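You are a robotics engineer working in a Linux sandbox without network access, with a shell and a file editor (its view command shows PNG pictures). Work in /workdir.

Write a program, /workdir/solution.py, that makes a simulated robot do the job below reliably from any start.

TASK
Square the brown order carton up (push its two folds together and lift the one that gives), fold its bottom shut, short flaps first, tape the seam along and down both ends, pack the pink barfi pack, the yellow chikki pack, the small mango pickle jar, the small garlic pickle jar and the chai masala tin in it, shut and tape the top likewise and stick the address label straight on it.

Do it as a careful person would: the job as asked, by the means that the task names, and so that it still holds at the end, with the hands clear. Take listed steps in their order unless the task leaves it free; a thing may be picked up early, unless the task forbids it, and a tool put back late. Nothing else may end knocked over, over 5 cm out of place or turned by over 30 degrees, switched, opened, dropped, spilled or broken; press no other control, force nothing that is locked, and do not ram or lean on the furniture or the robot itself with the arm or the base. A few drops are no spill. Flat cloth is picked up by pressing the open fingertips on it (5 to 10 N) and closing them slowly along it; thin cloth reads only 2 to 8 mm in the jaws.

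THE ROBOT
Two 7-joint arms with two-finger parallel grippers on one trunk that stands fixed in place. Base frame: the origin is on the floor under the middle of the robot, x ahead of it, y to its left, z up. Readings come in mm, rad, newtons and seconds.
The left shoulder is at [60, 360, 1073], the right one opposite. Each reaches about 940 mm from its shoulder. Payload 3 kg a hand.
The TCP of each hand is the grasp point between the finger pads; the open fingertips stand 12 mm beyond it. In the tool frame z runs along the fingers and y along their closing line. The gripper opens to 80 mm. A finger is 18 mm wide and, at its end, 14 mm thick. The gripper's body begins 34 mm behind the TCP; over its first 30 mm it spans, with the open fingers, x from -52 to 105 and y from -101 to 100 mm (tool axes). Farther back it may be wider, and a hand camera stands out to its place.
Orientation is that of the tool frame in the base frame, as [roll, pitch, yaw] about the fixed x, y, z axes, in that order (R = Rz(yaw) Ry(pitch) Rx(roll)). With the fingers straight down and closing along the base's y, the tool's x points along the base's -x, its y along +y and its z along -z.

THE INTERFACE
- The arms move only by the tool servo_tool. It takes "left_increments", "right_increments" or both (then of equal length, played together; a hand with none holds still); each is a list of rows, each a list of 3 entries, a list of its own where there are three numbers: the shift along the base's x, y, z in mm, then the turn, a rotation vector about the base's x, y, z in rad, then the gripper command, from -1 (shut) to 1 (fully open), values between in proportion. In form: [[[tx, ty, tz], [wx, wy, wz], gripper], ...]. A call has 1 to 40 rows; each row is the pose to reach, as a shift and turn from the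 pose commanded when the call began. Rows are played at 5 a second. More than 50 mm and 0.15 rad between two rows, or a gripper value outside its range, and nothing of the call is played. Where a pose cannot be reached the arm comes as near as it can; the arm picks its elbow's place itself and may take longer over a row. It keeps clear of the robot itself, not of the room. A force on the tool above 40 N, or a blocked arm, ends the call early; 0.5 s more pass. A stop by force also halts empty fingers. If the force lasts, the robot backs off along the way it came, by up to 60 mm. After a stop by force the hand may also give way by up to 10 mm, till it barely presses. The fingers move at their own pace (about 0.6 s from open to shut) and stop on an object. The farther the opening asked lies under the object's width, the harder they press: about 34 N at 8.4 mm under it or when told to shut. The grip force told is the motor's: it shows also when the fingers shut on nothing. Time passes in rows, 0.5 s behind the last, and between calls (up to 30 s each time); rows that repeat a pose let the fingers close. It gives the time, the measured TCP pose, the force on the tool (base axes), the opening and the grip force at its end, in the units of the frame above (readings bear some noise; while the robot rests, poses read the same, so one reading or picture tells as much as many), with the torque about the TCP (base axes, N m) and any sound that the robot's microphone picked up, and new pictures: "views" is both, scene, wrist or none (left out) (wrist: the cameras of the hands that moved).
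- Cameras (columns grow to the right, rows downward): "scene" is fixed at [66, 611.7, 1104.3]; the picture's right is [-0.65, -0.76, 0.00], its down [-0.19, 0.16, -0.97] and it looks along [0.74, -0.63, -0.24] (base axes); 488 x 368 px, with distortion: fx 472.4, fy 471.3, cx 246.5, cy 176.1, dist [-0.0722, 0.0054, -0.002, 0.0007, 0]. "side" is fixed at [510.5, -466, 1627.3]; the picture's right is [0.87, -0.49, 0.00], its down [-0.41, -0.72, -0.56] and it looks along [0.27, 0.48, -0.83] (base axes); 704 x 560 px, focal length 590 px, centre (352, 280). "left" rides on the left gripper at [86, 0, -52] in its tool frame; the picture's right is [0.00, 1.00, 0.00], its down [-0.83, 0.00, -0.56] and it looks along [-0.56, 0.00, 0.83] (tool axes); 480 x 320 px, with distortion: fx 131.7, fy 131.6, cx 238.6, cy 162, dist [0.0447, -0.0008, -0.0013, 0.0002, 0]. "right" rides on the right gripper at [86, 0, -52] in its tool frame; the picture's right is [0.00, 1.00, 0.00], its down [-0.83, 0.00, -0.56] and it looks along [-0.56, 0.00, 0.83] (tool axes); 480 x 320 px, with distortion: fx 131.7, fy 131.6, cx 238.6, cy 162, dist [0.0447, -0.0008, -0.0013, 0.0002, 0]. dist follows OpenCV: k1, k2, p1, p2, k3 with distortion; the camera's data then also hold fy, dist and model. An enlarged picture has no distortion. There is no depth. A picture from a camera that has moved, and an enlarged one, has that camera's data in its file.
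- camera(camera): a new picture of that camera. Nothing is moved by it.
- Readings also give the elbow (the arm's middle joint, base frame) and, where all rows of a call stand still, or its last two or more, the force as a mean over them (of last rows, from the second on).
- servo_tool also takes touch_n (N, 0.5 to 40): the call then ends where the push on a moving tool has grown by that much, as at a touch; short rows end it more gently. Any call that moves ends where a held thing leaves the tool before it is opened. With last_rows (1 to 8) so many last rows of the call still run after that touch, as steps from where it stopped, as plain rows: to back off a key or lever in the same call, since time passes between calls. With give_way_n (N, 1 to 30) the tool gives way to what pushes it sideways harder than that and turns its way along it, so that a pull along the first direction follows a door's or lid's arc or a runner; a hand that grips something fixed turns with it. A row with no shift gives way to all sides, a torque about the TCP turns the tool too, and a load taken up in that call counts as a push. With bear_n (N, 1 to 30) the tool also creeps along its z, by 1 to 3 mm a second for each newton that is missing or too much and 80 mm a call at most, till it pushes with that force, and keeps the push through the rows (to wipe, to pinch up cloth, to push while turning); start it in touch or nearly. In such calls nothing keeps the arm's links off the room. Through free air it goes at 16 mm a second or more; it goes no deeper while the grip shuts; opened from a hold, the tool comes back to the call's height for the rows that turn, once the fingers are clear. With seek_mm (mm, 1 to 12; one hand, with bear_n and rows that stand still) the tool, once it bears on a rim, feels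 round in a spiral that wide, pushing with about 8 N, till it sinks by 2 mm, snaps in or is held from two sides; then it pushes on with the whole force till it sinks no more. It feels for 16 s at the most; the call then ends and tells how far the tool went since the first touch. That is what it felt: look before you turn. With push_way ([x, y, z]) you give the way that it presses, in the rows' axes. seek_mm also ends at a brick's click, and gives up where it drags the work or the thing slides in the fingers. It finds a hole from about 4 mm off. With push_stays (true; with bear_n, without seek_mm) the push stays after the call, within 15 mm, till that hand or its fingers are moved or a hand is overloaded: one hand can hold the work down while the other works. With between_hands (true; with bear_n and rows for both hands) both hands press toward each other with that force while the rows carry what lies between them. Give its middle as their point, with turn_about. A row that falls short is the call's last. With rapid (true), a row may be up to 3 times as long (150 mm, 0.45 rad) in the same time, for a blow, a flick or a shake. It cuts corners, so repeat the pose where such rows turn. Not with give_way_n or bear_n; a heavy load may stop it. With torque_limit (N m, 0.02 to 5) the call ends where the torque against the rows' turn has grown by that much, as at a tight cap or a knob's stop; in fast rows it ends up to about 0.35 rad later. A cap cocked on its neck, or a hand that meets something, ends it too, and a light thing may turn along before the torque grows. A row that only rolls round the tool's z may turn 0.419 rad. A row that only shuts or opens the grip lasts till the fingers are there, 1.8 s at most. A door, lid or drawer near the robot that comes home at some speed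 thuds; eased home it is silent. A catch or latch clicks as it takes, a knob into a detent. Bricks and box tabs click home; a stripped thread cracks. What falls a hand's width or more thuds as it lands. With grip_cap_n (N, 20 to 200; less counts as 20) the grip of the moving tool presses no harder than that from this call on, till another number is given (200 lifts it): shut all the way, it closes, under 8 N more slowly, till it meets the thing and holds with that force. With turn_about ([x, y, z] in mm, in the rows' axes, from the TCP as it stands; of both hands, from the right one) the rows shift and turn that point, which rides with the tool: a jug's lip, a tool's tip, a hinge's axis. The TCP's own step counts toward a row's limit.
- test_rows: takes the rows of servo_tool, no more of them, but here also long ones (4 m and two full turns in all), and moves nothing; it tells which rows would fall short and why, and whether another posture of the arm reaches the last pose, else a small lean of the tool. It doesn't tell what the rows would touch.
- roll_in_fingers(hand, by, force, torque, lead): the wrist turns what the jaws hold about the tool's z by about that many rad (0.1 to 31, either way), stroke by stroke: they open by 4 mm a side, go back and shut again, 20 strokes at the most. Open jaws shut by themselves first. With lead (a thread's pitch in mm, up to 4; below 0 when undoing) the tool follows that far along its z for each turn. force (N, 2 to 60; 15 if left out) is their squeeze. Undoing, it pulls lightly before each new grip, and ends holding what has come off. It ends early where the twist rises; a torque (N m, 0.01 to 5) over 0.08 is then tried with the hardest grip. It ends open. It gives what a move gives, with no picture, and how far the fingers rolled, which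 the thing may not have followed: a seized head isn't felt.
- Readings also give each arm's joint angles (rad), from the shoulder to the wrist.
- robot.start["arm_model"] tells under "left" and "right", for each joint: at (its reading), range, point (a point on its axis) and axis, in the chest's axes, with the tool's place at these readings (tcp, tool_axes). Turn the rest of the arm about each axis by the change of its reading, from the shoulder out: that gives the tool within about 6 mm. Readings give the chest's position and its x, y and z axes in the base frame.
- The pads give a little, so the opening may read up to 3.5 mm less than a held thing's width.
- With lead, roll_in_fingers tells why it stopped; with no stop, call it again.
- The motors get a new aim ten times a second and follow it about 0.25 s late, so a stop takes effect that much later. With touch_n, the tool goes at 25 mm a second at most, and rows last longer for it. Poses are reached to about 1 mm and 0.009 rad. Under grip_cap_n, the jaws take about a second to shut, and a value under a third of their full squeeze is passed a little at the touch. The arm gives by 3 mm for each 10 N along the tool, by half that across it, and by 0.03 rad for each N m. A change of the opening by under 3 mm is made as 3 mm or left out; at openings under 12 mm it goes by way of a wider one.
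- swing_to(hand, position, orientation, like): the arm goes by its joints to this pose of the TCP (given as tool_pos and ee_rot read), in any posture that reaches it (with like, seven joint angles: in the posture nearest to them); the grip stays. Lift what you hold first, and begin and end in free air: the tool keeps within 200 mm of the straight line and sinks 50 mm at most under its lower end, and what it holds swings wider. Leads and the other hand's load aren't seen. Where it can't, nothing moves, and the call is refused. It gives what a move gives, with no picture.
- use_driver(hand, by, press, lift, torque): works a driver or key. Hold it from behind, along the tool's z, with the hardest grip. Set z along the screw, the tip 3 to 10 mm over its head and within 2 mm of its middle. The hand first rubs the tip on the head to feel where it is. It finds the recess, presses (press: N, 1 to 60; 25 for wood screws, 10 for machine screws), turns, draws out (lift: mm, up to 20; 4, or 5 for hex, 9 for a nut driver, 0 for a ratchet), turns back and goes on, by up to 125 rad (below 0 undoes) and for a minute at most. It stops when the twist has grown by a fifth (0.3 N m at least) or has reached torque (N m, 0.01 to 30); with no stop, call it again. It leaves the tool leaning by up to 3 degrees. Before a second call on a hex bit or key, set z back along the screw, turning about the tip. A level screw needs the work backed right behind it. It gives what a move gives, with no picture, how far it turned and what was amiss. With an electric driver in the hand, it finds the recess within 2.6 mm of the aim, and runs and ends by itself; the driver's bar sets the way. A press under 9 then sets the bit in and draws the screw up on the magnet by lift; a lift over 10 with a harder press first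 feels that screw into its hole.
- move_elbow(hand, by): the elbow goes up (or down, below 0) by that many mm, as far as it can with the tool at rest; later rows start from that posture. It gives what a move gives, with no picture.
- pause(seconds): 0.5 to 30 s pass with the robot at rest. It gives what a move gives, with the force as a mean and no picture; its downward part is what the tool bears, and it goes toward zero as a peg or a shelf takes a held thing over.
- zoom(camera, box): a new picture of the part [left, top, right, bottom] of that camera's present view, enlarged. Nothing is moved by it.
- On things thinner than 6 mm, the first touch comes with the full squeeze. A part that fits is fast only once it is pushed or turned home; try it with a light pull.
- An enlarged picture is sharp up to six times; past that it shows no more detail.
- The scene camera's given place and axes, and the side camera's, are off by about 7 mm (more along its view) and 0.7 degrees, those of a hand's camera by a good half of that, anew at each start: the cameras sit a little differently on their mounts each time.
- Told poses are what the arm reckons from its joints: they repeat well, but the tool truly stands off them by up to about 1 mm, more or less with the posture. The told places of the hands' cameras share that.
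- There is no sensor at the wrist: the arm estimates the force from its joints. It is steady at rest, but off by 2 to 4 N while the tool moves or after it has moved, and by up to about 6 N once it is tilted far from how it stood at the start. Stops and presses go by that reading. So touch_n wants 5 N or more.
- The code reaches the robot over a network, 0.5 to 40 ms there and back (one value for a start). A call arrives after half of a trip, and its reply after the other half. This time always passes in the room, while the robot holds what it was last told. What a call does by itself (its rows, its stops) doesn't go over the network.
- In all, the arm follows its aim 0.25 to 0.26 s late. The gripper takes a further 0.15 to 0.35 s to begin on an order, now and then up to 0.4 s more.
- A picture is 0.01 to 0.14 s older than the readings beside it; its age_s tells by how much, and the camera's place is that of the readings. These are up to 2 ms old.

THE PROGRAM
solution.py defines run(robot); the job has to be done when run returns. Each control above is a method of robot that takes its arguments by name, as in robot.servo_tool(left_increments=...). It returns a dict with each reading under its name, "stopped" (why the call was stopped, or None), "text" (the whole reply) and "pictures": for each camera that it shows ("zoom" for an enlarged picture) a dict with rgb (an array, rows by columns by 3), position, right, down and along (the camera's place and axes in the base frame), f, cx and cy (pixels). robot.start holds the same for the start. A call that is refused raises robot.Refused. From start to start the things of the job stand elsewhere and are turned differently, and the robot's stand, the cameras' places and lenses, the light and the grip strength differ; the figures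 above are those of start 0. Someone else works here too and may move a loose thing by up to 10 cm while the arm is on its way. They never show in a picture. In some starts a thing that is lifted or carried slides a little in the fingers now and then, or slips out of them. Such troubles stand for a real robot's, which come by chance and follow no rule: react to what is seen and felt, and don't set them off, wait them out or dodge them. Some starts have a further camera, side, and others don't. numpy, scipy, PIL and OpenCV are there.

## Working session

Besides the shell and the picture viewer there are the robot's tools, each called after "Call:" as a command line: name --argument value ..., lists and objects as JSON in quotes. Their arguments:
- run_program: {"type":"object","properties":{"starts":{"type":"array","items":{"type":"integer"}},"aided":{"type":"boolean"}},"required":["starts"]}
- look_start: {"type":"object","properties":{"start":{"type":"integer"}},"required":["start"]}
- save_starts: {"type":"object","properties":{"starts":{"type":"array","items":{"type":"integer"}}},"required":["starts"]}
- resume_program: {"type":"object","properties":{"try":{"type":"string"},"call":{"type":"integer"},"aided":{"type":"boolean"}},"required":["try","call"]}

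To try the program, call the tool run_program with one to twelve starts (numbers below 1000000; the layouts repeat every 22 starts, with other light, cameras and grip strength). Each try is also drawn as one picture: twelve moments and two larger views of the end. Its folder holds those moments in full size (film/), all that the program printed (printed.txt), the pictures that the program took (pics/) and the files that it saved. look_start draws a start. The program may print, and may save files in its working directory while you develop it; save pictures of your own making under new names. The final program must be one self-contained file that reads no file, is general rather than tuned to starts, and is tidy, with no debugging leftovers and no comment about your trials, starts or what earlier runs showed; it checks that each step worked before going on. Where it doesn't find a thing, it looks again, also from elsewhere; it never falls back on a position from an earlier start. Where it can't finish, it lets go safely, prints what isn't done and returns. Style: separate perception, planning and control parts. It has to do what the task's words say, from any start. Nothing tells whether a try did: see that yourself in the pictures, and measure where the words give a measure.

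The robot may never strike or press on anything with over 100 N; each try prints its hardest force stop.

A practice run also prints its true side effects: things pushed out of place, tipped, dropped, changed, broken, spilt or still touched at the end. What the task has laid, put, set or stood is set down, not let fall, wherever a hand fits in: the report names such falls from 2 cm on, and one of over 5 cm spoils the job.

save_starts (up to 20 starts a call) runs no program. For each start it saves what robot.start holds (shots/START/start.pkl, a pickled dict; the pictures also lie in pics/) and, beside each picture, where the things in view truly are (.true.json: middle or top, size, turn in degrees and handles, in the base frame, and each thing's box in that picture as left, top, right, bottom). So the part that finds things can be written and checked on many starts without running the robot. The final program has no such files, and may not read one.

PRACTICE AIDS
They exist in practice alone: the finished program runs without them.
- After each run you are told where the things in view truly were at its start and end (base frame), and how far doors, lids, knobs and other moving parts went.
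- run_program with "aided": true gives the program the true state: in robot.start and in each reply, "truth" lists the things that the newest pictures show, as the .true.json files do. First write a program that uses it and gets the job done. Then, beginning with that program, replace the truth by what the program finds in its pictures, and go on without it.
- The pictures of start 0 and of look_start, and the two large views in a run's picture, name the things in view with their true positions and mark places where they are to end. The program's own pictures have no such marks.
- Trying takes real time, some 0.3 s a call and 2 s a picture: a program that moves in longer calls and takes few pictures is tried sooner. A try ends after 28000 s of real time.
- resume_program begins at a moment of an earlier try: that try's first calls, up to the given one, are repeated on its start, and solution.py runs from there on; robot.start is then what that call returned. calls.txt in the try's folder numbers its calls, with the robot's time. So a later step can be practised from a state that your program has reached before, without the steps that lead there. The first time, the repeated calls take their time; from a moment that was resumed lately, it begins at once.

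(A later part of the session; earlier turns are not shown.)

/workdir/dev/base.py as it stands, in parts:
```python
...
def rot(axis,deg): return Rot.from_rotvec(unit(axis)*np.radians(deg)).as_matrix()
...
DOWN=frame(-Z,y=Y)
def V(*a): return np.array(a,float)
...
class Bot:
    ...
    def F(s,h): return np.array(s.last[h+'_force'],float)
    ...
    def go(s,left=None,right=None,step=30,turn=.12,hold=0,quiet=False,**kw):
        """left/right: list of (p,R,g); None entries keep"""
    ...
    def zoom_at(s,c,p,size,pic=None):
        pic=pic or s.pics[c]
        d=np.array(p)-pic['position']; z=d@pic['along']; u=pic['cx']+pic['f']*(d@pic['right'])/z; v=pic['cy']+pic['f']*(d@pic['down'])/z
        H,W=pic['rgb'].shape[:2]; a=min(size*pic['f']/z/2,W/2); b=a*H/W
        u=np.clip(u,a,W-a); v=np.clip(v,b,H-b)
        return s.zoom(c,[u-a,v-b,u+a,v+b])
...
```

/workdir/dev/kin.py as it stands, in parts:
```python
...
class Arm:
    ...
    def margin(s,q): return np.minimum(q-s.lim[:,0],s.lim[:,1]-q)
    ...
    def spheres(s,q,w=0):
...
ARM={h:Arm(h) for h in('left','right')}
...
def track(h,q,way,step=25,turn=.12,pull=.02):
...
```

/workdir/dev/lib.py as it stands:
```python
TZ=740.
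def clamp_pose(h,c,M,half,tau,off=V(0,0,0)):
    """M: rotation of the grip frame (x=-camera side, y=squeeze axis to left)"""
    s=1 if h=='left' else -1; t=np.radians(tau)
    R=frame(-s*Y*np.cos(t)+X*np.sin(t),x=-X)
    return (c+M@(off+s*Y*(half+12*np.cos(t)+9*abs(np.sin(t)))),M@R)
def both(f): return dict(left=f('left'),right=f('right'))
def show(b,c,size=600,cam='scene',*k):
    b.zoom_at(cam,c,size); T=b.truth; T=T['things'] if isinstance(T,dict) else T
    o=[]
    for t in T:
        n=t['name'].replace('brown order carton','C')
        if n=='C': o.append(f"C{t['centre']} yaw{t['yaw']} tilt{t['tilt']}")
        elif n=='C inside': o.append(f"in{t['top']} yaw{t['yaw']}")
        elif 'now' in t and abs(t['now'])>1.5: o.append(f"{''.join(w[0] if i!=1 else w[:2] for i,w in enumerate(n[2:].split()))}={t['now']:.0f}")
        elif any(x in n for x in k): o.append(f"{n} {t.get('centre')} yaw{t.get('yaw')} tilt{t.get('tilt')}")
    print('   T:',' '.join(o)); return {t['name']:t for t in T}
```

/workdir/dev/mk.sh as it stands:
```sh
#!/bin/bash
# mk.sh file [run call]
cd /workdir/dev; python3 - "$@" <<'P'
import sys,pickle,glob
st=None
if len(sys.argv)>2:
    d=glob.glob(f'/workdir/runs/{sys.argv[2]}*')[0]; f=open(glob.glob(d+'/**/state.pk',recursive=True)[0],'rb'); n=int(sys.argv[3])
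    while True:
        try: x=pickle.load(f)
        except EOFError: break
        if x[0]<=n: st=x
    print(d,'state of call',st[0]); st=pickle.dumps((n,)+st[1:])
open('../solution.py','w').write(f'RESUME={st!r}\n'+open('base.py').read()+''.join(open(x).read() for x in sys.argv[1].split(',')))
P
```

View /workdir/start0/pics/000_side.png

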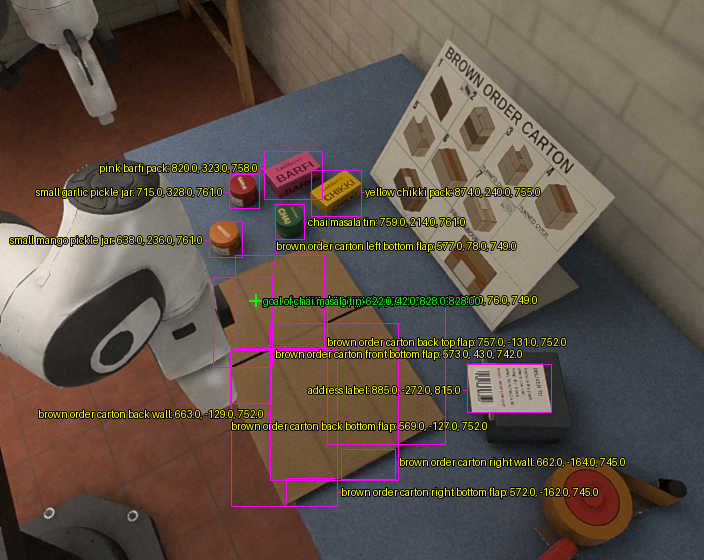

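View /tmp/a.png

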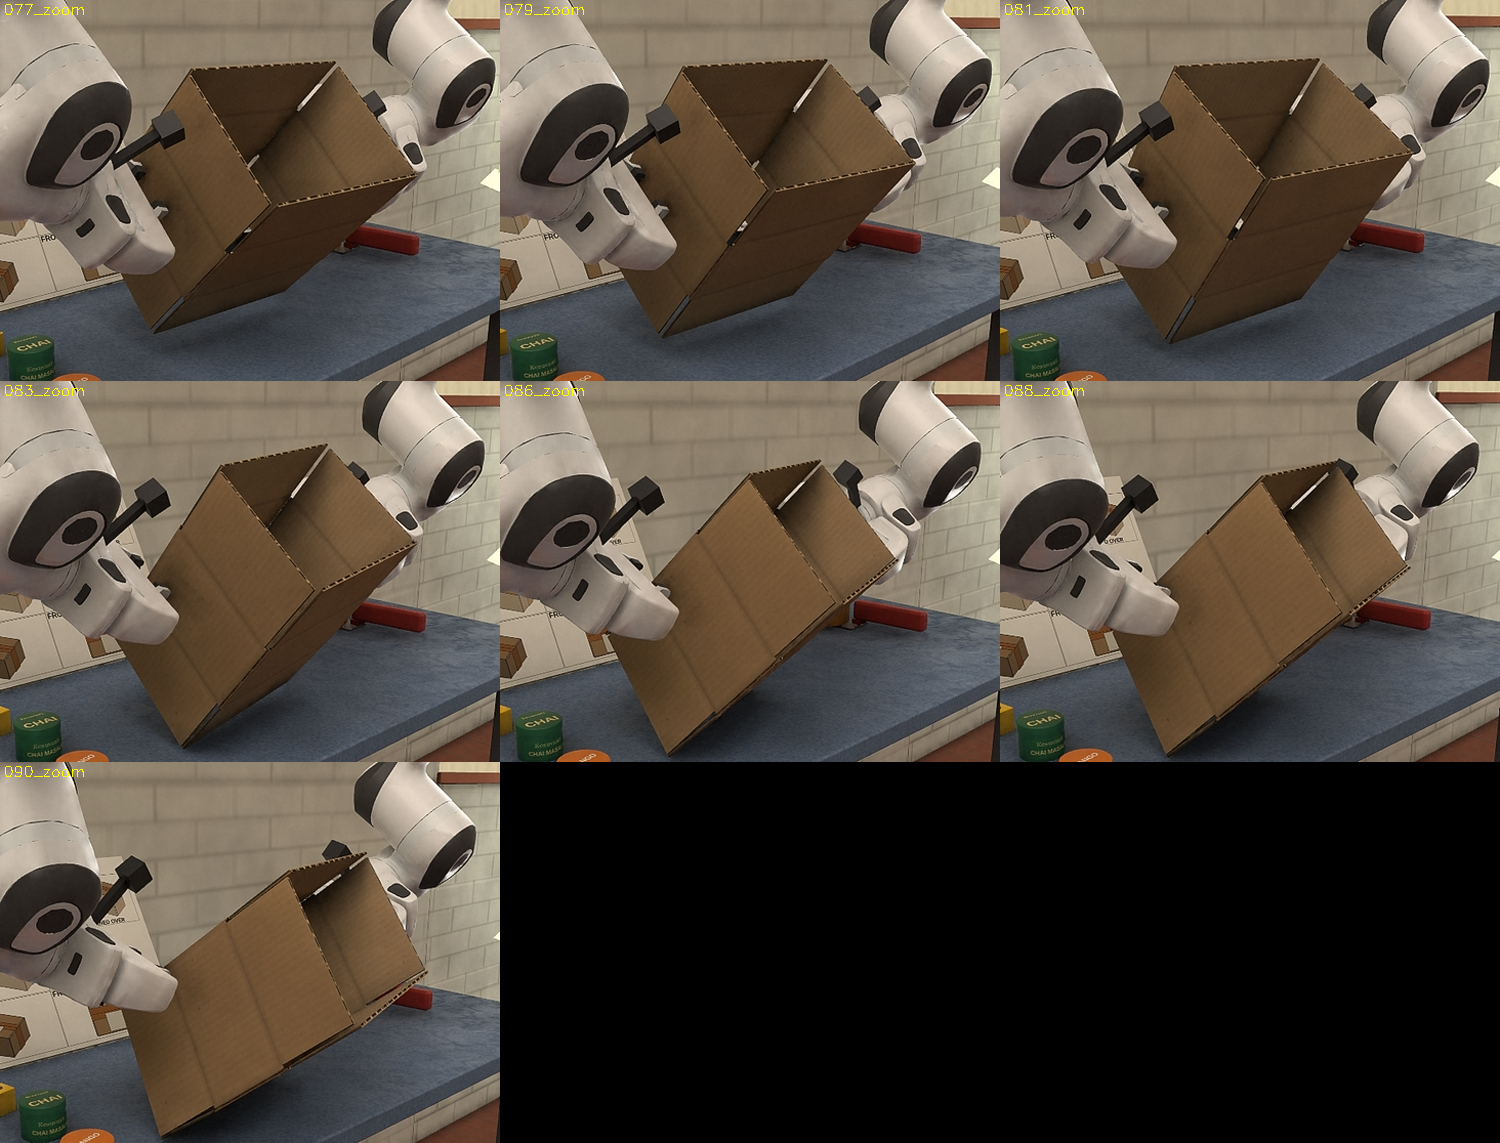

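```bash
cd /workdir/dev; cat t2.py | head -30; cat > t3.py <<'P'
exec(open('/workdir/dev/kin.py').read())
np.set_printoptions(precision=2)
def pinch(h,c,M,tilt,up=0):
    s=1 if h=='left' else -1
    return (c+M@V(-117,s*121.7,up),M@rot(Y,-90+tilt)@DOWN)
for tilt in(0,15,25):
  for yaw in(90,-90,60):
    out={}
    for h in('left','right'):
        c0=V(665,-60,828); c1=V(690,-40,915)
        way=[(pinch(h,c0+V(-40,0,0),np.eye(3),tilt)),pinch(h,c0,np.eye(3),tilt),pinch(h,c0+V(0,0,40),np.eye(3),tilt)]
        for a in range(15,91,15): way.append(pinch(h,c0+(c1-c0)*a/90+V(0,0,40*np.sin(np.radians(2*a))+30*(1-a/90)),rot(Y,a),tilt))
        for a in np.linspace(0,yaw,7)[1:]: way.append(pinch(h,c1,rot(Z,a)@rot(Y,90),tilt))
        q=ARM[h].at; Qs=[]; worst=0
        for w in way:
            Q,e=track(h,q,[w]); q=Q[-1]; Qs.append(q); worst=max(worst,e)
        out[h]=Qs; print(tilt,yaw,h,'err',round(worst,1),'margin',np.min([ARM[h].margin(q) for q in Qs],0),'q0',Qs[1])
    d=[]
    for a,b in zip(out['left'],out['right']):
        A,_=ARM['left'].spheres(a); B,_=ARM['right'].spheres(b)
        d.append(int((np.linalg.norm(A[:,None,:3]-B[None,:,:3],axis=2)-A[:,None,3]-B[None,:,3]).min()))
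    print('   arm gap',d)
P
python3 t3.py
```

```text
exec(open('/workdir/dev/kin.py').read())
np.set_printoptions(precision=2)
def hand(h,c,half,phi,tau):
    s=1 if h=='left' else -1
    M=rot(Y,phi); x0=M@(-X); t=np.radians(tau)
    z=-s*Y*np.cos(t)-x0*np.sin(t); R=frame(z,x=x0)
    return (c+s*Y*(half+12*np.cos(t)+9*abs(np.sin(t))),R)
for h in('left','right'):
    a=ARM[h]; s=1 if h=='left' else -1
    for name,half,way in(('stand',123.5,[(V(670,-40,855),0,20),(V(670,-40,930),45,20),(V(700,-40,876),90,20)]),
                    ('flip',88.5,[(V(690,-40,876),-90,-15),(V(690,-40,930),-45,0),(V(690,-40,930),0,15),(V(690,-40,930),45,20),(V(690,-40,800),90,25)]),
                    ('flip2',88.5,[(V(690,-40,876),-65,0),(V(690,-40,930),-45,10),(V(690,-40,930),0,15),(V(690,-40,930),45,20),(V(690,-40,810),115,25)])):
        W=[hand(h,c,half,p,t) for c,p,t in way]
        q=track(h,a.at,[(V(600,s*250,1000),DOWN),hand(h,way[0][0]+V(0,s*50,60),half,0,10)])[0][-1]
        print(h,name)
        for w in W:
            Q,e=track(h,q,[w]); q=Q[-1]; S,Hp=a.spheres(q,40)
            print('   ',q,round(e,1),'margin',a.margin(Q).min().round(2),'low',(S[:,2]-S[:,3]).min().round()-740,Hp[:,2].min().round()-740)
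0 90 left err 34.7 margin [0.72 0.   0.48 0.51 1.38 0.   0.31] q0 [-1.21 -1.73  2.26  2.13  1.37 -0.58  0.67]
0 90 right err 187.3 margin [1.62 0.58 1.25 0.29 0.   1.21 0.  ] q0 [-0.73  0.99  0.9   2.65 -2.86  1.69  2.08]
   arm gap [124, 117, 133, 151, 151, 151, 151, 137, 101, 98, 102, 84, 50, -20, -69]
0 -90 left err 60.9 margin [0.23 0.   0.06 0.07 1.38 0.   0.57] q0 [-1.21 -1.73  2.26  2.13  1.37 -0.58  0.67]
0 -90 right err 187.3 margin [1.62 0.67 1.25 0.29 0.   1.21 0.  ] q0 [-0.73  0.99  0.9   2.65 -2.86  1.69  2.08]
   arm gap [124, 117, 133, 151, 151, 151, 151, 137, 101, 87, 62, 40, 18, -13, -66]
0 60 left err 34.7 margin [0.72 0.   0.48 0.51 1.38 0.   0.57] q0 [-1.21 -1.73  2.26  2.13  1.37 -0.58  0.67]
0 60 right err 187.3 margin [1.62 0.58 1.25 0.29 0.   1.21 0.  ] q0 [-0.73  0.99  0.9   2.65 -2.86  1.69  2.08]
   arm gap [124, 117, 133, 151, 151, 151, 151, 137, 101, 98, 99, 102, 96, 73, 50]
15 90 left err 9.4 margin [0.58 0.15 0.5  0.53 1.95 0.08 0.4 ] q0 [-1.18 -1.57  2.13  2.39  0.57 -0.5   1.28]
15 90 right err 92.7 margin [1.65 0.49 1.28 0.11 0.   1.22 0.  ] q0 [-0.92  1.1   1.07  2.62 -2.86  1.45  2.08]
   arm gap [148, 147, 149, 151, 151, 151, 149, 109, 89, 77, 68, 22, 11, -22, -60]
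15 -90 left err 107.7 margin [0.28 0.15 0.15 0.32 2.21 0.08 0.63] q0 [-1.18 -1.57  2.13  2.39  0.57 -0.5   1.28]
15 -90 right err 92.7 margin [1.65 0.63 1.28 0.31 0.   1.22 0.  ] q0 [-0.92  1.1   1.07  2.62 -2.86  1.45  2.08]
   arm gap [148, 147, 149, 151, 151, 151, 149, 109, 89, 92, 75, 41, 5, -31, -67]
15 60 left err 9.4 margin [0.58 0.15 0.5  0.53 2.12 0.08 0.63] q0 [-1.18 -1.57  2.13  2.39  0.57 -0.5   1.28]
15 60 right err 92.7 margin [1.65 0.61 1.28 0.3  0.   1.22 0.  ] q0 [-0.92  1.1   1.07  2.62 -2.86  1.45  2.08]
   arm gap [148, 147, 149, 151, 151, 151, 149, 109, 89, 81, 75, 68, 34, 20, 5]
25 90 left err 0.0 margin [2.03 0.42 1.3  0.51 0.08 1.1  0.  ] q0 [-0.65  1.28  1.19  2.42 -2.77  1.52  2.06]
25 90 right err 73.0 margin [1.69 0.54 1.29 0.27 0.   1.02 0.  ] q0 [-0.99  1.14  1.15  2.59 -2.86  1.31  2.08]
   arm gap [150, 150, 151, 151, 151, 151, 151, 151, 142, 111, 84, 51, 14, -27, -65]
25 -90 left err 111.3 margin [2.03 0.42 1.3  0.19 0.08 1.01 0.  ] q0 [-0.65  1.28  1.19  2.42 -2.77  1.52  2.06]
25 -90 right err 21.5 margin [1.69 0.59 1.29 0.33 0.   1.06 0.  ] q0 [-0.99  1.14  1.15  2.59 -2.86  1.31  2.08]
   arm gap [150, 150, 151, 151, 151, 151, 151, 151, 142, 121, 110, 75, 34, -8, -54]
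25 60 left err 0.0 margin [2.03 0.42 1.3  0.51 0.08 1.1  0.  ] q0 [-0.65  1.28  1.19  2.42 -2.77  1.52  2.06]
25 60 right err 69.9 margin [1.69 0.49 1.29 0.1  0.   0.96 0.  ] q0 [-0.99  1.14  1.15  2.59 -2.86  1.31  2.08]
   arm gap [150, 150, 151, 151, 151, 151, 151, 151, 142, 141, 99, 82, 62, 41, 16]
```

```bash
cd /workdir; tail -8 runs/027_start0/solution.py | cut -c1-250; sed -n '/^def run/,$p' runs/028_start0/solution.py | cut -c1-250; cat runs/027_start0/printed.txt | cut -c1-220 | head -12; cat runs/028_start0/printed.txt | cut -c1-220 | head -20
```

```text
    # pinch near long flap
    R=C@rot(Z,90)@DOWN; p=c+C@V(-86.75,0,136.5-14)
    b.go(left=[(p+V(0,0,50),R,-.2),(p,)],step=20,hold=1); b.grip('left',-1); show(b,c)
    b.go(left=(p+V(0,0,8),),step=3,hold=2); show(b,c)
    W=[(c+rot(Z,-a)@(p-c)+V(0,0,8),rot(Z,-a)@R) for a in range(10,91,10)]
    b.go(left=W,step=10,turn=.08,hold=2); show(b,c)
    b.go(left=(W[-1][0]-V(0,0,8),),step=3,hold=2); b.grip('left',-.2,quiet=True)
    b.go(left=(W[-1][0]+V(0,0,80),),quiet=True); show(b,c)
def run(robot):
    b=Bot(robot)
    C=rot(Z,-1); c=V(661,-125,828.5); off=V(0,0,32); g=0
    way=[(V(661,-125,835),0),(V(661,-110,860),0),(V(670,-80,915),15),(V(675,-65,920),30),(V(680,-50,925),45),(V(690,-40,915),75),(V(690,-40,890),90)]
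    for p,a in way:
        b.go(**both(lambda h:[clamp_pose(h,p,C@rot(Y,a),120,20,off)]),step=15,turn=.1,hold=2); T=show(b,p)
        print([ (n[19:22],T[n]['centre']) for n in T if n.endswith(('left wall','right wall'))],b.last['left_wrist_torque'],b.last['right_wrist_torque'])
#44 t=151 l [665.1  13.6 860.8] e[1.8 4.3 0.3] a0.5 F[ 3.4  7.5 -3.6] w40.5 r [ 658.  -262.2  860.1] e[-0.7 -2.9 -0.4] a0.3 F[ 0.3 -8.1 -2.1] w40.0  
   T: C[663.0, -125.0, 742.0] yaw-91.0 tilt0 in[619.0, -124.0, 828.0] yaw-91.0 rwa=90 lwa=90 bwa=90
#46 t=157 l [725.1  94.7 889.1] e[ 0.8  0.9 -0.9] a0.4 F[ 3.6  0.4 -6.1] w40.0 r [ 718.5 -174.1  889.6] e[-1.2  0.8 -0.4] a0.2 F[ 1.9 -1.7 -1. ] w40.0  
   T: C[644.0, -41.0, 876.0] yaw-73.0 tilt90 in[727.0, -16.0, 921.0] yaw-73.0 lwa=73 rwa=73 bwa=107
#48 t=158 l [725.4  94.6 876.1] e[ 1.1  0.8 -0.4] a0.4 F[ 3.   0.9 -3.8] w40.0 r [ 718.4 -174.2  876.4] e[-1.3  0.7 -0.1] a0.2 F[ 0.6 -2.4 -0.4] w40.0  
   T: C[644.0, -41.0, 876.0] yaw-73.0 tilt90 in[727.0, -16.0, 921.0] yaw-73.0 lwa=73 rwa=73 bwa=107
   T: C[644.0, -41.0, 876.0] yaw-73.0 tilt90 in[727.0, -16.0, 921.0] yaw-73.0 lwa=73 rwa=73 bwa=107
#54 t=169 l [604.  -37.1 998.6] e[ 0.7  1.4 -0.4] a0.6 F[-2.   0.1  0. ] w32.0  
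#55 t=171 l [604.5 -37.5 998.9] e[ 1.2  1.  -0.1] a0.6 F[-1.9  0.  -0.3] w0.0  
   T: C[645.0, -42.0, 876.0] yaw-73.0 tilt90 lwa=74 rwa=74 bwa=106
#57 t=172 l [ 604.5  -37.4 1006.4] e[ 1.2  1.1 -0.6] a0.5 F[-1.6 -0.8 -2.2] w0.0  
   T: C[645.0, -42.0, 876.0] yaw-73.0 tilt90 lwa=74 rwa=74 bwa=106
#45 t=152 l [665.3  13.9 865.7] e[ 2.   4.6 -1.3] a0.6 F[ 3.5  6.3 -6.2] w40.0 r [ 658.2 -262.2  866.2] e[-0.5 -2.9 -0.8] a0.2 F[ 0.6 -7.5 -2.9] w40.0  
   T: C[663.0, -125.0, 747.0] yaw-91.0 tilt0 in[619.0, -123.0, 834.0] yaw-91.0 rwa=90 lwa=90 bwa=90
[('rig', [661.0, -246.0, 835.0]), ('lef', [666.0, -3.0, 834.0])] [-0.47, -0.33, -0.48] [0.36, 0.06, 0.13]
#47 t=154 l [664.9  29.  891. ] e[ 1.6  4.7 -1. ] a0.7 F[ 2.6  5.9 -7.1] w40.0 r [ 657.8 -246.6  891.4] e[-0.9 -2.3 -0.6] a0.2 F[ 1.  -7.4 -3.6] w39.8  
   T: C[663.0, -109.0, 772.0] yaw-91.0 tilt0 in[619.0, -108.0, 859.0] yaw-91.0 rwa=90 lwa=90 bwa=90
[('rig', [660.0, -231.0, 860.0]), ('lef', [666.0, 13.0, 859.0])] [-0.44, -0.33, -0.31] [0.48, 0.11, 0.21]
#49 t=155 l [682.4  59.4 944.8] e[ 1.8  5.2 -1.1] a0.6 F[ 2.3  5.5 -6.7] w40.0 r [ 674.8 -216.4  945.1] e[-1.1 -1.9 -0.8] a0.4 F[ 0.7 -6.8 -3. ] w40.0  
   T: C[650.0, -78.0, 830.0] yaw-91.0 tilt15 in[629.0, -78.0, 925.0] yaw-91.0 rwa=90 lwa=90 bwa=90
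[('rig', [669.0, -201.0, 914.0]), ('lef', [675.0, 43.0, 913.0])] [-0.57, -0.39, -0.26] [0.27, 0.13, 0.18]
#51 t=157 l [695.5  73.4 946.9] e[ 2.2  4.3 -0.8] a0.8 F[ 2.3  6.7 -6.4] w40.0 r [ 688.3 -202.2  947.6] e[-0.4 -2.6 -0.1] a0.2 F[ 0.6 -8.3 -1.3] w40.0  
   T: C[635.0, -63.0, 843.0] yaw-91.0 tilt30 in[639.0, -63.0, 940.0] yaw-91.0 rwa=90 lwa=90 bwa=90
[('rig', [675.0, -186.0, 919.0]), ('lef', [681.0, 58.0, 918.0])] [-0.61, -0.26, -0.37] [0.08, 0.09, 0.13]
#53 t=158 l [706.6  88.9 946.7] e[ 1.6  5.  -0.9] a0.7 F[ 1.2  7.3 -5.3] w40.0 r [ 699.6 -187.1  947.4] e[-0.7 -2.4 -0.2] a0.4 F[-1.1 -8.1 -1. ] w40.0  
   T: C[621.0, -48.0, 861.0] yaw-91.0 tilt44 in[650.0, -48.0, 954.0] yaw-91.0 rwa=90 lwa=90 bwa=90
[('rig', [680.0, -171.0, 923.0]), ('lef', [685.0, 73.0, 922.0])] [-0.37, -0.22, -0.22] [0.12, 0.12, -0.01]
#55 t=161 l [723.9  94.8 922.7] e[ 0.7  1.  -0.6] a0.6 F[ 1.9  0.6 -5. ] w40.0 r [ 717.7 -173.6  923.2] e[-0.9  1.3 -0.1] a0.4 F[-2.1 -1.2 -1.8] w40.0  
   T: C[634.0, -38.0, 874.0] yaw-69.0 tilt80 in[706.0, -10.0, 933.0] yaw-69.0 lwa=70 rwa=70 bwa=110
[('lef', [676.0, 78.0, 889.0]), ('rig', [763.0, -149.0, 888.0])] [-0.32, 0.02, -0.26] [0.15, -0.03, -0.2]
#57 t=162 l [725.2  95.4 889.6] e[ 0.9  1.6 -0.4] a0.6 F[ 2.6  0.3 -3.9] w40.0 r [ 718.8 -173.3  890.1] e[-0.9  1.6  0.1] a0.4 F[-0.2 -1.8 -2.6] w40.0  
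   T: C[648.0, -44.0, 876.0] yaw-68.0 tilt90 in[728.0, -11.0, 921.0] yaw-68.0 lwa=71 rwa=71 bwa=109
```

```bash
cd /workdir/dev; cat > e10.py <<'P'
def run(robot):
    b=Bot(robot)
    C=rot(Z,-1); c=V(661,-125,828.5); off=V(0,0,32); g=0
    way=[(V(661,-125,828.5),0),(V(661,-110,860),0),(V(675,-65,920),30),(V(680,-50,925),45),(V(684,-46,921),58),(V(690,-40,915),75),(V(690,-40,890),90),(V(690,-40,876),90)]
    for p,a in way:
        b.go(**both(lambda h:[clamp_pose(h,p,C@rot(Y,a),115,20,off)]),step=15,turn=.1,hold=2)
        if a>40: T=show(b,p)
P
./mk.sh lib.py,e10.py 027 44
```

```text
/workdir/runs/027_start0 state of call 44
```

Call:
resume_program --try "027_start0" --call 44 --aided true

```text
start 0: the program ran to its end; ended at 163 s after 13 calls; force stops 0; side effects: order carton left top is still touched; order carton right bottom is still touched; picture: runs/030_start0/film.png
truly, at the start (base frame, mm): brown order carton middle [666.0, 41.0, 742.0], turned -91.0 degrees; pink barfi pack middle [820.0, 323.0, 758.0], turned 4.0 degrees; brown order carton inside top [622.0, 42.0, 828.0], turned -91.0 degrees; yellow chikki pack middle [874.0, 240.0, 755.0], turned 12.0 degrees; small mango pickle jar middle [638.0, 236.0, 761.0], turned -77.0 degrees; small garlic pickle jar middle [715.0, 328.0, 761.0], turned -95.0 degrees; chai masala tin middle [759.0, 214.0, 761.0], turned -94.0 degrees; address label middle [885.0, -272.0, 815.0], turned -120.0 degrees; brown order carton back bottom flap middle [569.0, -127.0, 752.0], turned to 0.0 degrees (shut 90.0, open 0.0); brown order carton right bottom flap middle [572.0, -162.0, 745.0], turned to -0.0 degrees (shut 90.0, open 0.0); brown order carton back wall middle [663.0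, -129.0, 752.0], turned to 178.0 degrees (shut 90.0, open 0.0); brown order carton front bottom flap middle [573.0, 43.0, 742.0], turned to 0.0 degrees (shut 90.0, open 0.0); brown order carton right wall middle [662.0, -164.0, 745.0], turned to 2.0 degrees (shut 90.0, open 0.0); brown order carton left bottom flap middle [577.0, 78.0, 749.0], turned to 0.0 degrees (shut 90.0, open 0.0); brown order carton left wall middle [667.0, 76.0, 749.0], turned to 2.0 degrees (shut 90.0, open 0.0); brown order carton back top flap middle [757.0, -131.0, 752.0], turned to 0.0 degrees (shut 90.0, open 0.0)
truly, at the end (base frame, mm): brown order carton middle [615.0, -17.0, 817.0], turned -43.0 degrees; pink barfi pack middle [820.0, 323.0, 758.0], turned 4.0 degrees; brown order carton inside top [625.0, -7.0, 913.0], turned -43.0 degrees; yellow chikki pack middle [874.0, 240.0, 755.0], turned 12.0 degrees; small mango pickle jar middle [638.0, 236.0, 761.0], turned -77.0 degrees; small garlic pickle jar middle [715.0, 328.0, 761.0], turned -95.0 degrees; chai masala tin middle [759.0, 214.0, 761.0], turned -93.0 degrees; address label middle [885.0, -272.0, 815.0], turned -120.0 degrees; brown order carton right bottom flap middle [722.0, -171.0, 917.0], turned to 0.9 degrees (shut 90.0, open 0.0); brown order carton right wall middle [773.0, -118.0, 864.0], turned to 42.5 degrees (shut 90.0, open 0.0); brown order carton left top flap middle [646.0, 102.0, 814.0], turned to -0.6 degrees (shut 90.0, open 0.0); brown order carton back bottom flap middle [702.0, -108.0, 968.0], turned to 0.0 degrees (shut 90.0, open 0.0); brown order carton back top flap middle [806.0, 4.0, 859.0], turned to -0.9 degrees (shut 90.0, open 0.0); brown order carton back wall middle [754.0, -52.0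, 913.0], turned to 137.5 degrees (shut 90.0, open 0.0); brown order carton front top flap middle [668.0, 40.0, 764.0], turned to 3.2 degrees (shut 90.0, open 0.0); brown order carton left wall middle [596.0, 48.0, 866.0], turned to 42.5 degrees (shut 90.0, open 0.0)
truly, parts that move: brown order carton back bottom flap turns from 90 (shut) to 0 (open) degrees: 0 at the start, 0 to 0 on the way, 0 at the end; brown order carton right bottom flap turns from 90 (shut) to 0 (open) degrees: -0 at the start, -0 to 0.9 on the way, 0.9 at the end; brown order carton back wall turns from 90 (shut) to 0 (open) degrees: 178 at the start, 88.9 to 178 on the way, 137.5 at the end; brown order carton front bottom flap turns from 90 (shut) to 0 (open) degrees: 0 at the start, 0 to 0 on the way, 0 at the end; brown order carton right wall turns from 90 (shut) to 0 (open) degrees: 2 at the start, 2 to 91.1 on the way, 42.5 at the end; brown order carton left bottom flap turns from 90 (shut) to 0 (open) degrees: 0 at the start, 0 to 1 on the way, 1 at the end; brown order carton left wall turns from 90 (shut) to 0 (open) degrees: 2 at the start, 2 to 91.1 on the way, 42.5 at the end; brown order carton back top flap turns from 90 (shut) to 0 (open) degrees: 0 at the start, -0.9 to 0 on the way, -0.9 at the end
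#45 t=152 l [666.2  13.5 860.5] e[2.9 9.2 0. ] a0.7 F[ 2.5 15.1 -1.3] w40.5 r [ 657.7 -262.3  860.2] e[-1.  -8.  -0.3] a0.3 F[  0.4 -15.   -1.3] w40.0  
#46 t=154 l [666.1  28.8 890. ] e[ 2.8  9.5 -2. ] a0.9 F[ 3.  14.6 -8. ] w40.2 r [ 658.  -246.6  890.5] e[-0.7 -7.3 -1.5] a0.4 F[  0.1 -15.1  -2.9] w40.0  
#47 t=156 l [696.1  73.5 946.6] e[ 2.8  9.4 -1.1] a1.1 F[ 2.9 13.2 -7. ] w40.2 r [ 688.9 -202.1  946.5] e[ 0.2 -7.5 -1.2] a0.5 F[  1.1 -13.8  -3. ] w40.0  
#48 t=157 l [708.   88.3 946.2] e[ 3.1  9.4 -1.4] a1.0 F[ 2.3 13.2 -6.8] w40.2 r [ 700.2 -187.2  946.4] e[-0.2 -7.5 -1.2] a0.3 F[ -0.2 -14.1  -1.9] w40.0  
   T: C[622.0, -48.0, 861.0] yaw-92.0 tilt45 in[651.0, -49.0, 954.0] yaw-92.0 lwa=90 rwa=90 bwa=90
#50 t=159 l [715.   88.7 937.5] e[ 1.6  5.8 -0.5] a0.7 F[ 2.5  9.6 -4. ] w40.2 r [ 708.8 -181.2  938. ] e[-0.1 -5.4  0. ] a0.5 F[ 1.3 -9.7 -1.3] w40.2  
   T: C[586.0, -43.0, 863.0] yaw-78.0 tilt58 in[633.0, -26.0, 946.0] yaw-78.0 rwa=76 lwa=76 bwa=104
#52 t=160 l [723.8  89.8 923. ] e[ 0.6  1.  -0.3] a0.3 F[ 1.8  0.6 -4. ] w40.0 r [ 717.7 -168.9  923.3] e[-0.9  1.   0. ] a0.3 F[-1.8 -1.  -1.2] w40.0  
   T: C[598.0, -27.0, 846.0] yaw-60.0 tilt52 in[634.0, -7.0, 935.0] yaw-60.0 rwa=61 lwa=61 bwa=119
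#54 t=162 l [724.9  90.3 889.6] e[ 0.6  1.5 -0.4] a0.4 F[ 3.1  1.2 -2.5] w40.0 r [ 718.9 -169.1  889.5] e[-0.8  0.8 -0.5] a0.4 F[ 1.3 -3.3 -2.3] w40.0  
   T: C[607.0, -13.0, 832.0] yaw-47.0 tilt45 in[629.0, 7.0, 925.0] yaw-47.0 rwa=46 ltof=-2 lwa=46 bwa=134 ftof=5
#56 t=163 l [725.1  90.6 875.5] e[ 0.8  1.8 -0.5] a0.4 F[ 2.5  0.8 -1.9] w40.0 r [ 719.1 -169.5  875.6] e[-0.6  0.4 -0.4] a0.3 F[-0.8 -3.2 -3.3] w40.0  
   T: C[615.0, -17.0, 817.0] yaw-43.0 tilt36 in[625.0, -7.0, 913.0] yaw-43.0 rwa=42 bwa=138 ftof=3 lwa=42
```

```bash
cd /workdir/dev; cat > e10.py <<'P'
def run(robot):
    b=Bot(robot)
    C=rot(Z,-1); c=V(661,-125,828.5); off=V(0,0,32); g=0
    way=[(V(661,-125,828.5),0),(V(661,-110,860),0),(V(661,-60,960),0),(V(661,-110,860),0),(V(661,-60,1000),0),(V(661,-60,1000),30),(V(661,-60,1000),45),(V(661,-60,1000),60),(V(661,-60,1000),75),(V(661,-60,1000),90),(V(690,-40,876),90)]
    for i,(p,a) in enumerate(way):
        b.go(**both(lambda h:[clamp_pose(h,p,C@rot(Y,a),117,20,off)]),step=15,turn=.1,hold=2)
        if i>1: T=show(b,p)
        if abs(b.F('left')[1])<3: break
P
./mk.sh lib.py,e10.py 027 44
```

```text
/workdir/runs/027_start0 state of call 44
```

Call:
resume_program --try "027_start0" --call 44 --aided true

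```text
start 0: the program ran to its end; ended at 173 s after 20 calls; force stops 0; side effects: order carton back is still touched; picture: runs/031_start0/film.png
truly, at the start (base frame, mm): brown order carton middle [666.0, 41.0, 742.0], turned -91.0 degrees; pink barfi pack middle [820.0, 323.0, 758.0], turned 4.0 degrees; brown order carton inside top [622.0, 42.0, 828.0], turned -91.0 degrees; yellow chikki pack middle [874.0, 240.0, 755.0], turned 12.0 degrees; small mango pickle jar middle [638.0, 236.0, 761.0], turned -77.0 degrees; small garlic pickle jar middle [715.0, 328.0, 761.0], turned -95.0 degrees; chai masala tin middle [759.0, 214.0, 761.0], turned -94.0 degrees; address label middle [885.0, -272.0, 815.0], turned -120.0 degrees; brown order carton back bottom flap middle [569.0, -127.0, 752.0], turned to 0.0 degrees (shut 90.0, open 0.0); brown order carton right bottom flap middle [572.0, -162.0, 745.0], turned to -0.0 degrees (shut 90.0, open 0.0); brown order carton back wall middle [663.0, -129.0, 752.0], turned to 178.0 degrees (shut 90.0, open 0.0); brown order carton front bottom flap middle [573.0, 43.0, 742.0], turned to 0.0 degrees (shut 90.0, open 0.0); brown order carton right wall middle [662.0, -164.0, 745.0], turned to 2.0 degrees (shut 90.0, open 0.0); brown order carton left bottom flap middle [577.0, 78.0, 749.0], turned to 0.0 degrees (shut 90.0, open 0.0); brown order carton left wall middle [667.0, 76.0, 749.0], turned to 2.0 degrees (shut 90.0, open 0.0); brown order carton back top flap middle [757.0, -131.0, 752.0], turned to 0.0 degrees (shut 90.0, open 0.0)
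truly, at the end (base frame, mm): brown order carton middle [703.0, 41.0, 742.0], turned -75.0 degrees; pink barfi pack middle [820.0, 323.0, 758.0], turned 4.0 degrees; brown order carton inside top [660.0, 29.0, 828.0], turned -75.0 degrees; yellow chikki pack middle [874.0, 240.0, 755.0], turned 12.0 degrees; small mango pickle jar middle [638.0, 236.0, 761.0], turned -77.0 degrees; small garlic pickle jar middle [715.0, 328.0, 761.0], turned -95.0 degrees; chai masala tin middle [759.0, 214.0, 761.0], turned -93.0 degrees; address label middle [885.0, -272.0, 815.0], turned -120.0 degrees; brown order carton left wall middle [688.0, 98.0, 803.0], turned to 42.8 degrees (shut 90.0, open 0.0); brown order carton right wall middle [750.0, -137.0, 800.0], turned to 42.8 degrees (shut 90.0, open 0.0); brown order carton left top flap middle [775.0, 121.0, 803.0], turned to -0.1 degrees (shut 90.0, open 0.0); brown order carton back wall middle [735.0, -80.0, 861.0], turned to 137.2 degrees (shut 90.0, open 0.0); brown order carton right bottom flap middle [663.0, -159.0, 801.0], turned to 1.1 degrees (shut 90.0, open 0.0); brown order carton back bottom flap middle [644.0, -104.0, 860.0], turned to 0.8 degrees (shut 90.0, open 0.0); brown order carton left bottom flap middle [601.0, 74.0, 802.0], turned to 1.4 degrees (shut 90.0, open 0.0); brown order carton right top flap middle [837.0, -114.0, 800.0], turned to 0.1 degrees (shut 90.0, open 0.0)
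truly, parts that move: brown order carton back bottom flap turns from 90 (shut) to 0 (open) degrees: 0 at the start, 0 to 0.8 on the way, 0.8 at the end; brown order carton right bottom flap turns from 90 (shut) to 0 (open) degrees: -0 at the start, -0 to 1.1 on the way, 1.1 at the end; brown order carton back wall turns from 90 (shut) to 0 (open) degrees: 178 at the start, 88.9 to 178 on the way, 137.2 at the end; brown order carton front bottom flap turns from 90 (shut) to 0 (open) degrees: 0 at the start, 0 to 0 on the way, 0 at the end; brown order carton right wall turns from 90 (shut) to 0 (open) degrees: 2 at the start, 2 to 91.1 on the way, 42.8 at the end; brown order carton left bottom flap turns from 90 (shut) to 0 (open) degrees: 0 at the start, 0 to 1.9 on the way, 1.4 at the end; brown order carton left wall turns from 90 (shut) to 0 (open) degrees: 2 at the start, 2 to 91.1 on the way, 42.8 at the end; brown order carton back top flap turns from 90 (shut) to 0 (open) degrees: 0 at the start, -0.9 to 0 on the way, -0.9 at the end
4 -12.5  -1.3] w40.0  
#46 t=154 l [665.3  28.8 890.8] e[ 2.   7.5 -1.2] a0.8 F[ 3.  11.2 -8.1] w40.2 r [ 658.  -246.7  891.3] e[-0.7 -5.4 -0.7] a0.3 F[  0.4 -12.6  -3.2] w40.0  
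#47 t=156 l [665.6  78.4 991. ] e[ 2.3  7.1 -1. ] a0.8 F[ 3.2 10.9 -7.5] w40.2 r [ 658.6 -197.   991.4] e[-0.1 -5.7 -0.6] a0.2 F[  1.7 -10.7  -2. ] w40.0  
   T: C[664.0, -59.0, 873.0] yaw-91.0 tilt0 in[619.0, -58.0, 959.0] yaw-91.0 lwa=90 rwa=90 bwa=90
#49 t=159 l [665.8  29.1 889.8] e[ 2.5  7.8 -2.2] a0.8 F[ 2.3 11.4 -5.8] w40.0 r [ 658.1 -246.4  890.7] e[-0.6 -5.1 -1.3] a0.3 F[ -1.  -11.9  -2.2] w40.0  
   T: C[664.0, -109.0, 772.0] yaw-91.0 tilt0 in[619.0, -107.0, 859.0] yaw-91.0 rwa=90 lwa=90 bwa=90
#51 t=162 l [ 665.3   78.8 1030.3] e[ 2.   7.5 -1.7] a0.8 F[ 2.9 10.3 -6.1] w40.0 r [ 658.6 -196.7 1031.2] e[-0.1 -5.4 -0.8] a0.3 F[  1.7 -10.9  -3.5] w40.0  
   T: C[664.0, -59.0, 912.0] yaw-91.0 tilt0 in[619.0, -58.0, 999.0] yaw-91.0 lwa=90 rwa=90 bwa=90
#53 t=164 l [ 681.7   78.5 1026.5] e[ 2.4  7.4 -1.2] a0.7 F[ 2.   9.8 -6.6] w40.0 r [ 674.2 -197.2 1026.5] e[-0.5 -5.6 -1.2] a0.2 F[ -1.3 -11.6  -2.3] w40.0  
   T: C[621.0, -58.0, 922.0] yaw-91.0 tilt30 in[625.0, -58.0, 1020.0] yaw-91.0 rwa=90 lwa=90 bwa=90
#55 t=165 l [ 688.1   78.8 1021.9] e[ 2.2  7.9 -0.7] a1.0 F[ 2.1 11.4 -6.9] w40.0 r [ 681.  -197.  1021.7] e[-0.3 -5.3 -0.9] a0.3 F[ -1.3 -11.4  -1.8] w40.0  
   T: C[602.0, -58.0, 936.0] yaw-91.0 tilt45 in[632.0, -58.0, 1029.0] yaw-91.0 rwa=90 lwa=90 bwa=90
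#57 t=167 l [ 691.5   73.1 1015.2] e[ 0.5  2.2 -0.8] a0.5 F[ 1.3  3.8 -7.3] w40.0 r [ 686.1 -192.8 1015.7] e[-0.3 -1.  -0.3] a0.5 F[ 0.4 -5.5 -3. ] w40.0  
   T: C[656.0, -46.0, 858.0] yaw-87.0 tilt28 in[649.0, -20.0, 952.0] yaw-87.0 rwa=68 lwa=68 lbof=2 bwa=112
#59 t=168 l [ 695.    72.9 1007.5] e[ 0.8  2.1 -0.8] a0.7 F[ 1.9  3.3 -6.9] w40.2 r [ 688.6 -192.2 1008.4] e[-1.  -0.3  0.1] a0.4 F[ 1.1 -5.3 -1.2] w40.0  
   T: C[625.0, -44.0, 863.0] yaw-83.0 tilt39 in[639.0, -19.0, 956.0] yaw-83.0 rwa=68 lwa=68 lbof=2 bwa=112
#61 t=170 l [696.3  73.  999.8] e[ 1.   2.2 -0.2] a0.5 F[ 1.7  4.1 -3.6] w40.0 r [ 690.3 -192.3 1000.2] e[-0.4 -0.4  0.2] a0.4 F[ 1.  -4.2 -2.6] w40.0  
   T: C[620.0, -36.0, 859.0] yaw-82.0 tilt40 in[638.0, -17.0, 953.0] yaw-82.0 rwa=68 lwa=68 lbof=2 bwa=112
#63 t=173 l [725.4  92.  875.8] e[ 1.1  1.2 -0.2] a0.5 F[ 2.6  0.7 -3.6] w40.0 r [ 718.9 -170.7  875.8] e[-0.8  1.2 -0.2] a0.3 F[-0.1 -2.4 -2.4] w40.0  
   T: C[703.0, 41.0, 742.0] yaw-75.0 tilt0 in[660.0, 29.0, 828.0] yaw-75.0 lwa=43 rwa=43 bwa=137
```

```bash
cd /workdir/dev; cat > e10.py <<'P'
def run(robot):
    b=Bot(robot)
    C=rot(Z,-1); off=V(0,0,32); p=V(661,-60,1000)
    for a in np.arange(48,62,1.):
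        b.go(**both(lambda h:[clamp_pose(h,p,C@rot(Y,a),117,20,off)]),step=15,turn=.1,hold=1,quiet=True)
        b.zoom_at('scene',p,450); T={t['name'][19:]:t for t in b.truth} if isinstance(b.truth,list) else {t['name'][19:]:t for t in b.truth['things']}
        print(a,b.F('left'),b.F('right'),b.last['left_wrist_torque'],[(T[n]['centre'],T[n]['now']) for n in('left wall','right wall') if n in T])
        if abs(b.F('left')[1])<5: break
P
./mk.sh lib.py,e10.py 031 56
```

```text
/workdir/runs/031_start0 state of call 55
```

Call:
resume_program --try "031_start0" --call 56 --aided true

```text
start 0: the program ran to its end; ended at 176 s after 22 calls; force stops 0; side effects: none; picture: runs/032_start0/film.png
truly, at the start (base frame, mm): brown order carton middle [666.0, 41.0, 742.0], turned -91.0 degrees; pink barfi pack middle [820.0, 323.0, 758.0], turned 4.0 degrees; brown order carton inside top [622.0, 42.0, 828.0], turned -91.0 degrees; yellow chikki pack middle [874.0, 240.0, 755.0], turned 12.0 degrees; small mango pickle jar middle [638.0, 236.0, 761.0], turned -77.0 degrees; small garlic pickle jar middle [715.0, 328.0, 761.0], turned -95.0 degrees; chai masala tin middle [759.0, 214.0, 761.0], turned -94.0 degrees; address label middle [885.0, -272.0, 815.0], turned -120.0 degrees; brown order carton back bottom flap middle [569.0, -127.0, 752.0], turned to 0.0 degrees (shut 90.0, open 0.0); brown order carton right bottom flap middle [572.0, -162.0, 745.0], turned to -0.0 degrees (shut 90.0, open 0.0); brown order carton back wall middle [663.0, -129.0, 752.0], turned to 178.0 degrees (shut 90.0, open 0.0); brown order carton front bottom flap middle [573.0, 43.0, 742.0], turned to 0.0 degrees (shut 90.0, open 0.0); brown order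 carton right wall middle [662.0, -164.0, 745.0], turned to 2.0 degrees (shut 90.0, open 0.0); brown order carton left bottom flap middle [577.0, 78.0, 749.0], turned to 0.0 degrees (shut 90.0, open 0.0); brown order carton left wall middle [667.0, 76.0, 749.0], turned to 2.0 degrees (shut 90.0, open 0.0); brown order carton back top flap middle [757.0, -131.0, 752.0], turned to 0.0 degrees (shut 90.0, open 0.0)
truly, at the end (base frame, mm): brown order carton middle [545.0, -38.0, 855.0], turned -76.0 degrees; pink barfi pack middle [820.0, 323.0, 758.0], turned 4.0 degrees; brown order carton inside top [594.0, -26.0, 938.0], turned -76.0 degrees; yellow chikki pack middle [874.0, 240.0, 755.0], turned 12.0 degrees; small mango pickle jar middle [638.0, 236.0, 761.0], turned -77.0 degrees; small garlic pickle jar middle [715.0, 328.0, 761.0], turned -95.0 degrees; chai masala tin middle [759.0, 214.0, 761.0], turned -93.0 degrees; address label middle [885.0, -272.0, 815.0], turned -120.0 degrees; brown order carton right bottom flap middle [603.0, -162.0, 976.0], turned to 0.4 degrees (shut 90.0, open 0.0); brown order carton back bottom flap middle [646.0, -40.0, 1024.0], turned to 0.1 degrees (shut 90.0, open 0.0); brown order carton back wall middle [693.0, -28.0, 944.0], turned to 98.8 degrees (shut 90.0, open 0.0); brown order carton right wall middle [649.0, -151.0, 899.0], turned to 81.2 degrees (shut 90.0, open 0.0); brown order carton left bottom flap middle [544.0, 73.0, 976.0], turned to 0.9 degrees (shut 90.0, open 0.0); brown order carton left wall middle [590.0, 85.0, 900.0], turned to 81.2 degrees (shut 90.0, open 0.0); brown order carton back top flap middle [741.0, -16.0, 865.0], turned to -0.8 degrees (shut 90.0, open 0.0); brown order carton right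 top flap middle [694.0, -140.0, 823.0], turned to 0.1 degrees (shut 90.0, open 0.0)
truly, parts that move: brown order carton back bottom flap turns from 90 (shut) to 0 (open) degrees: 0 at the start, 0 to 0.1 on the way, 0.1 at the end; brown order carton right bottom flap turns from 90 (shut) to 0 (open) degrees: -0 at the start, -0 to 0.4 on the way, 0.4 at the end; brown order carton back wall turns from 90 (shut) to 0 (open) degrees: 178 at the start, 88.9 to 178 on the way, 98.8 at the end; brown order carton front bottom flap turns from 90 (shut) to 0 (open) degrees: 0 at the start, 0 to 0 on the way, 0 at the end; brown order carton right wall turns from 90 (shut) to 0 (open) degrees: 2 at the start, 2 to 91.1 on the way, 81.2 at the end; brown order carton left bottom flap turns from 90 (shut) to 0 (open) degrees: 0 at the start, 0 to 1 on the way, 0.9 at the end; brown order carton left wall turns from 90 (shut) to 0 (open) degrees: 2 at the start, 2 to 91.1 on the way, 81.2 at the end; brown order carton back top flap turns from 90 (shut) to 0 (open) degrees: 0 at the start, -0.9 to 0 on the way, -0.8 at the end
48.0 [ 2.4 11.9 -5.2] [ -0.8 -13.   -3.4] [-0.45, -0.15, -0.28] [([668.0, 63.0, 997.0], 90.1), ([661.0, -181.0, 998.0], 90.1)]
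49.0 [ 2.  10.9 -4.7] [ -0.9 -13.   -3.1] [-0.28, -0.21, -0.28] [([667.0, 63.0, 997.0], 90.2), ([661.0, -181.0, 998.0], 90.2)]
50.0 [ 1.9 10.4 -5.8] [ -0.5 -12.2  -3. ] [-0.38, -0.16, -0.21] [([667.0, 63.0, 997.0], 90.1), ([661.0, -181.0, 998.0], 90.1)]
51.0 [ 0.8 10.  -5.4] [ -0.7 -11.8  -3.4] [-0.28, -0.18, -0.16] [([667.0, 63.0, 997.0], 90.1), ([661.0, -181.0, 998.0], 90.1)]
52.0 [ 0.9 10.3 -5.3] [  0.1 -12.   -3.3] [-0.23, -0.16, -0.15] [([667.0, 63.0, 997.0], 90.2), ([661.0, -181.0, 998.0], 90.2)]
53.0 [ 1.2 10.8 -6. ] [ -0.5 -13.1  -2.4] [-0.36, -0.21, -0.16] [([667.0, 62.0, 997.0], 90.1), ([661.0, -181.0, 998.0], 90.1)]
54.0 [ 1.2 11.3 -5.7] [ -0.9 -13.6  -2.5] [-0.37, -0.11, -0.17] [([667.0, 63.0, 998.0], 90.2), ([661.0, -181.0, 998.0], 90.2)]
55.0 [ 1.3 10.2 -5.5] [ -0.9 -12.2  -2.1] [-0.36, -0.06, -0.25] [([667.0, 62.0, 998.0], 90.1), ([661.0, -181.0, 999.0], 90.1)]
56.0 [ 0.9 10.6 -5.7] [  0.  -13.   -2.4] [-0.27, -0.2, -0.19] [([667.0, 63.0, 997.0], 90.0), ([661.0, -181.0, 998.0], 90.0)]
57.0 [ 1.2 10.8 -5.5] [ -0.5 -12.5  -2.8] [-0.34, -0.22, -0.25] [([667.0, 62.0, 998.0], 90.6), ([661.0, -181.0, 998.0], 90.6)]
58.0 [ 3.2  2.5 -5.7] [ 0.3 -2.  -2.8] [-0.46, -0.1, -0.36] [([590.0, 84.0, 900.0], 81.2), ([649.0, -153.0, 899.0], 81.2)]
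```

```bash
cd /workdir; python3 dev/mont.py - 2 700 -4:
```

```text
/workdir/runs/032_start0 4
```

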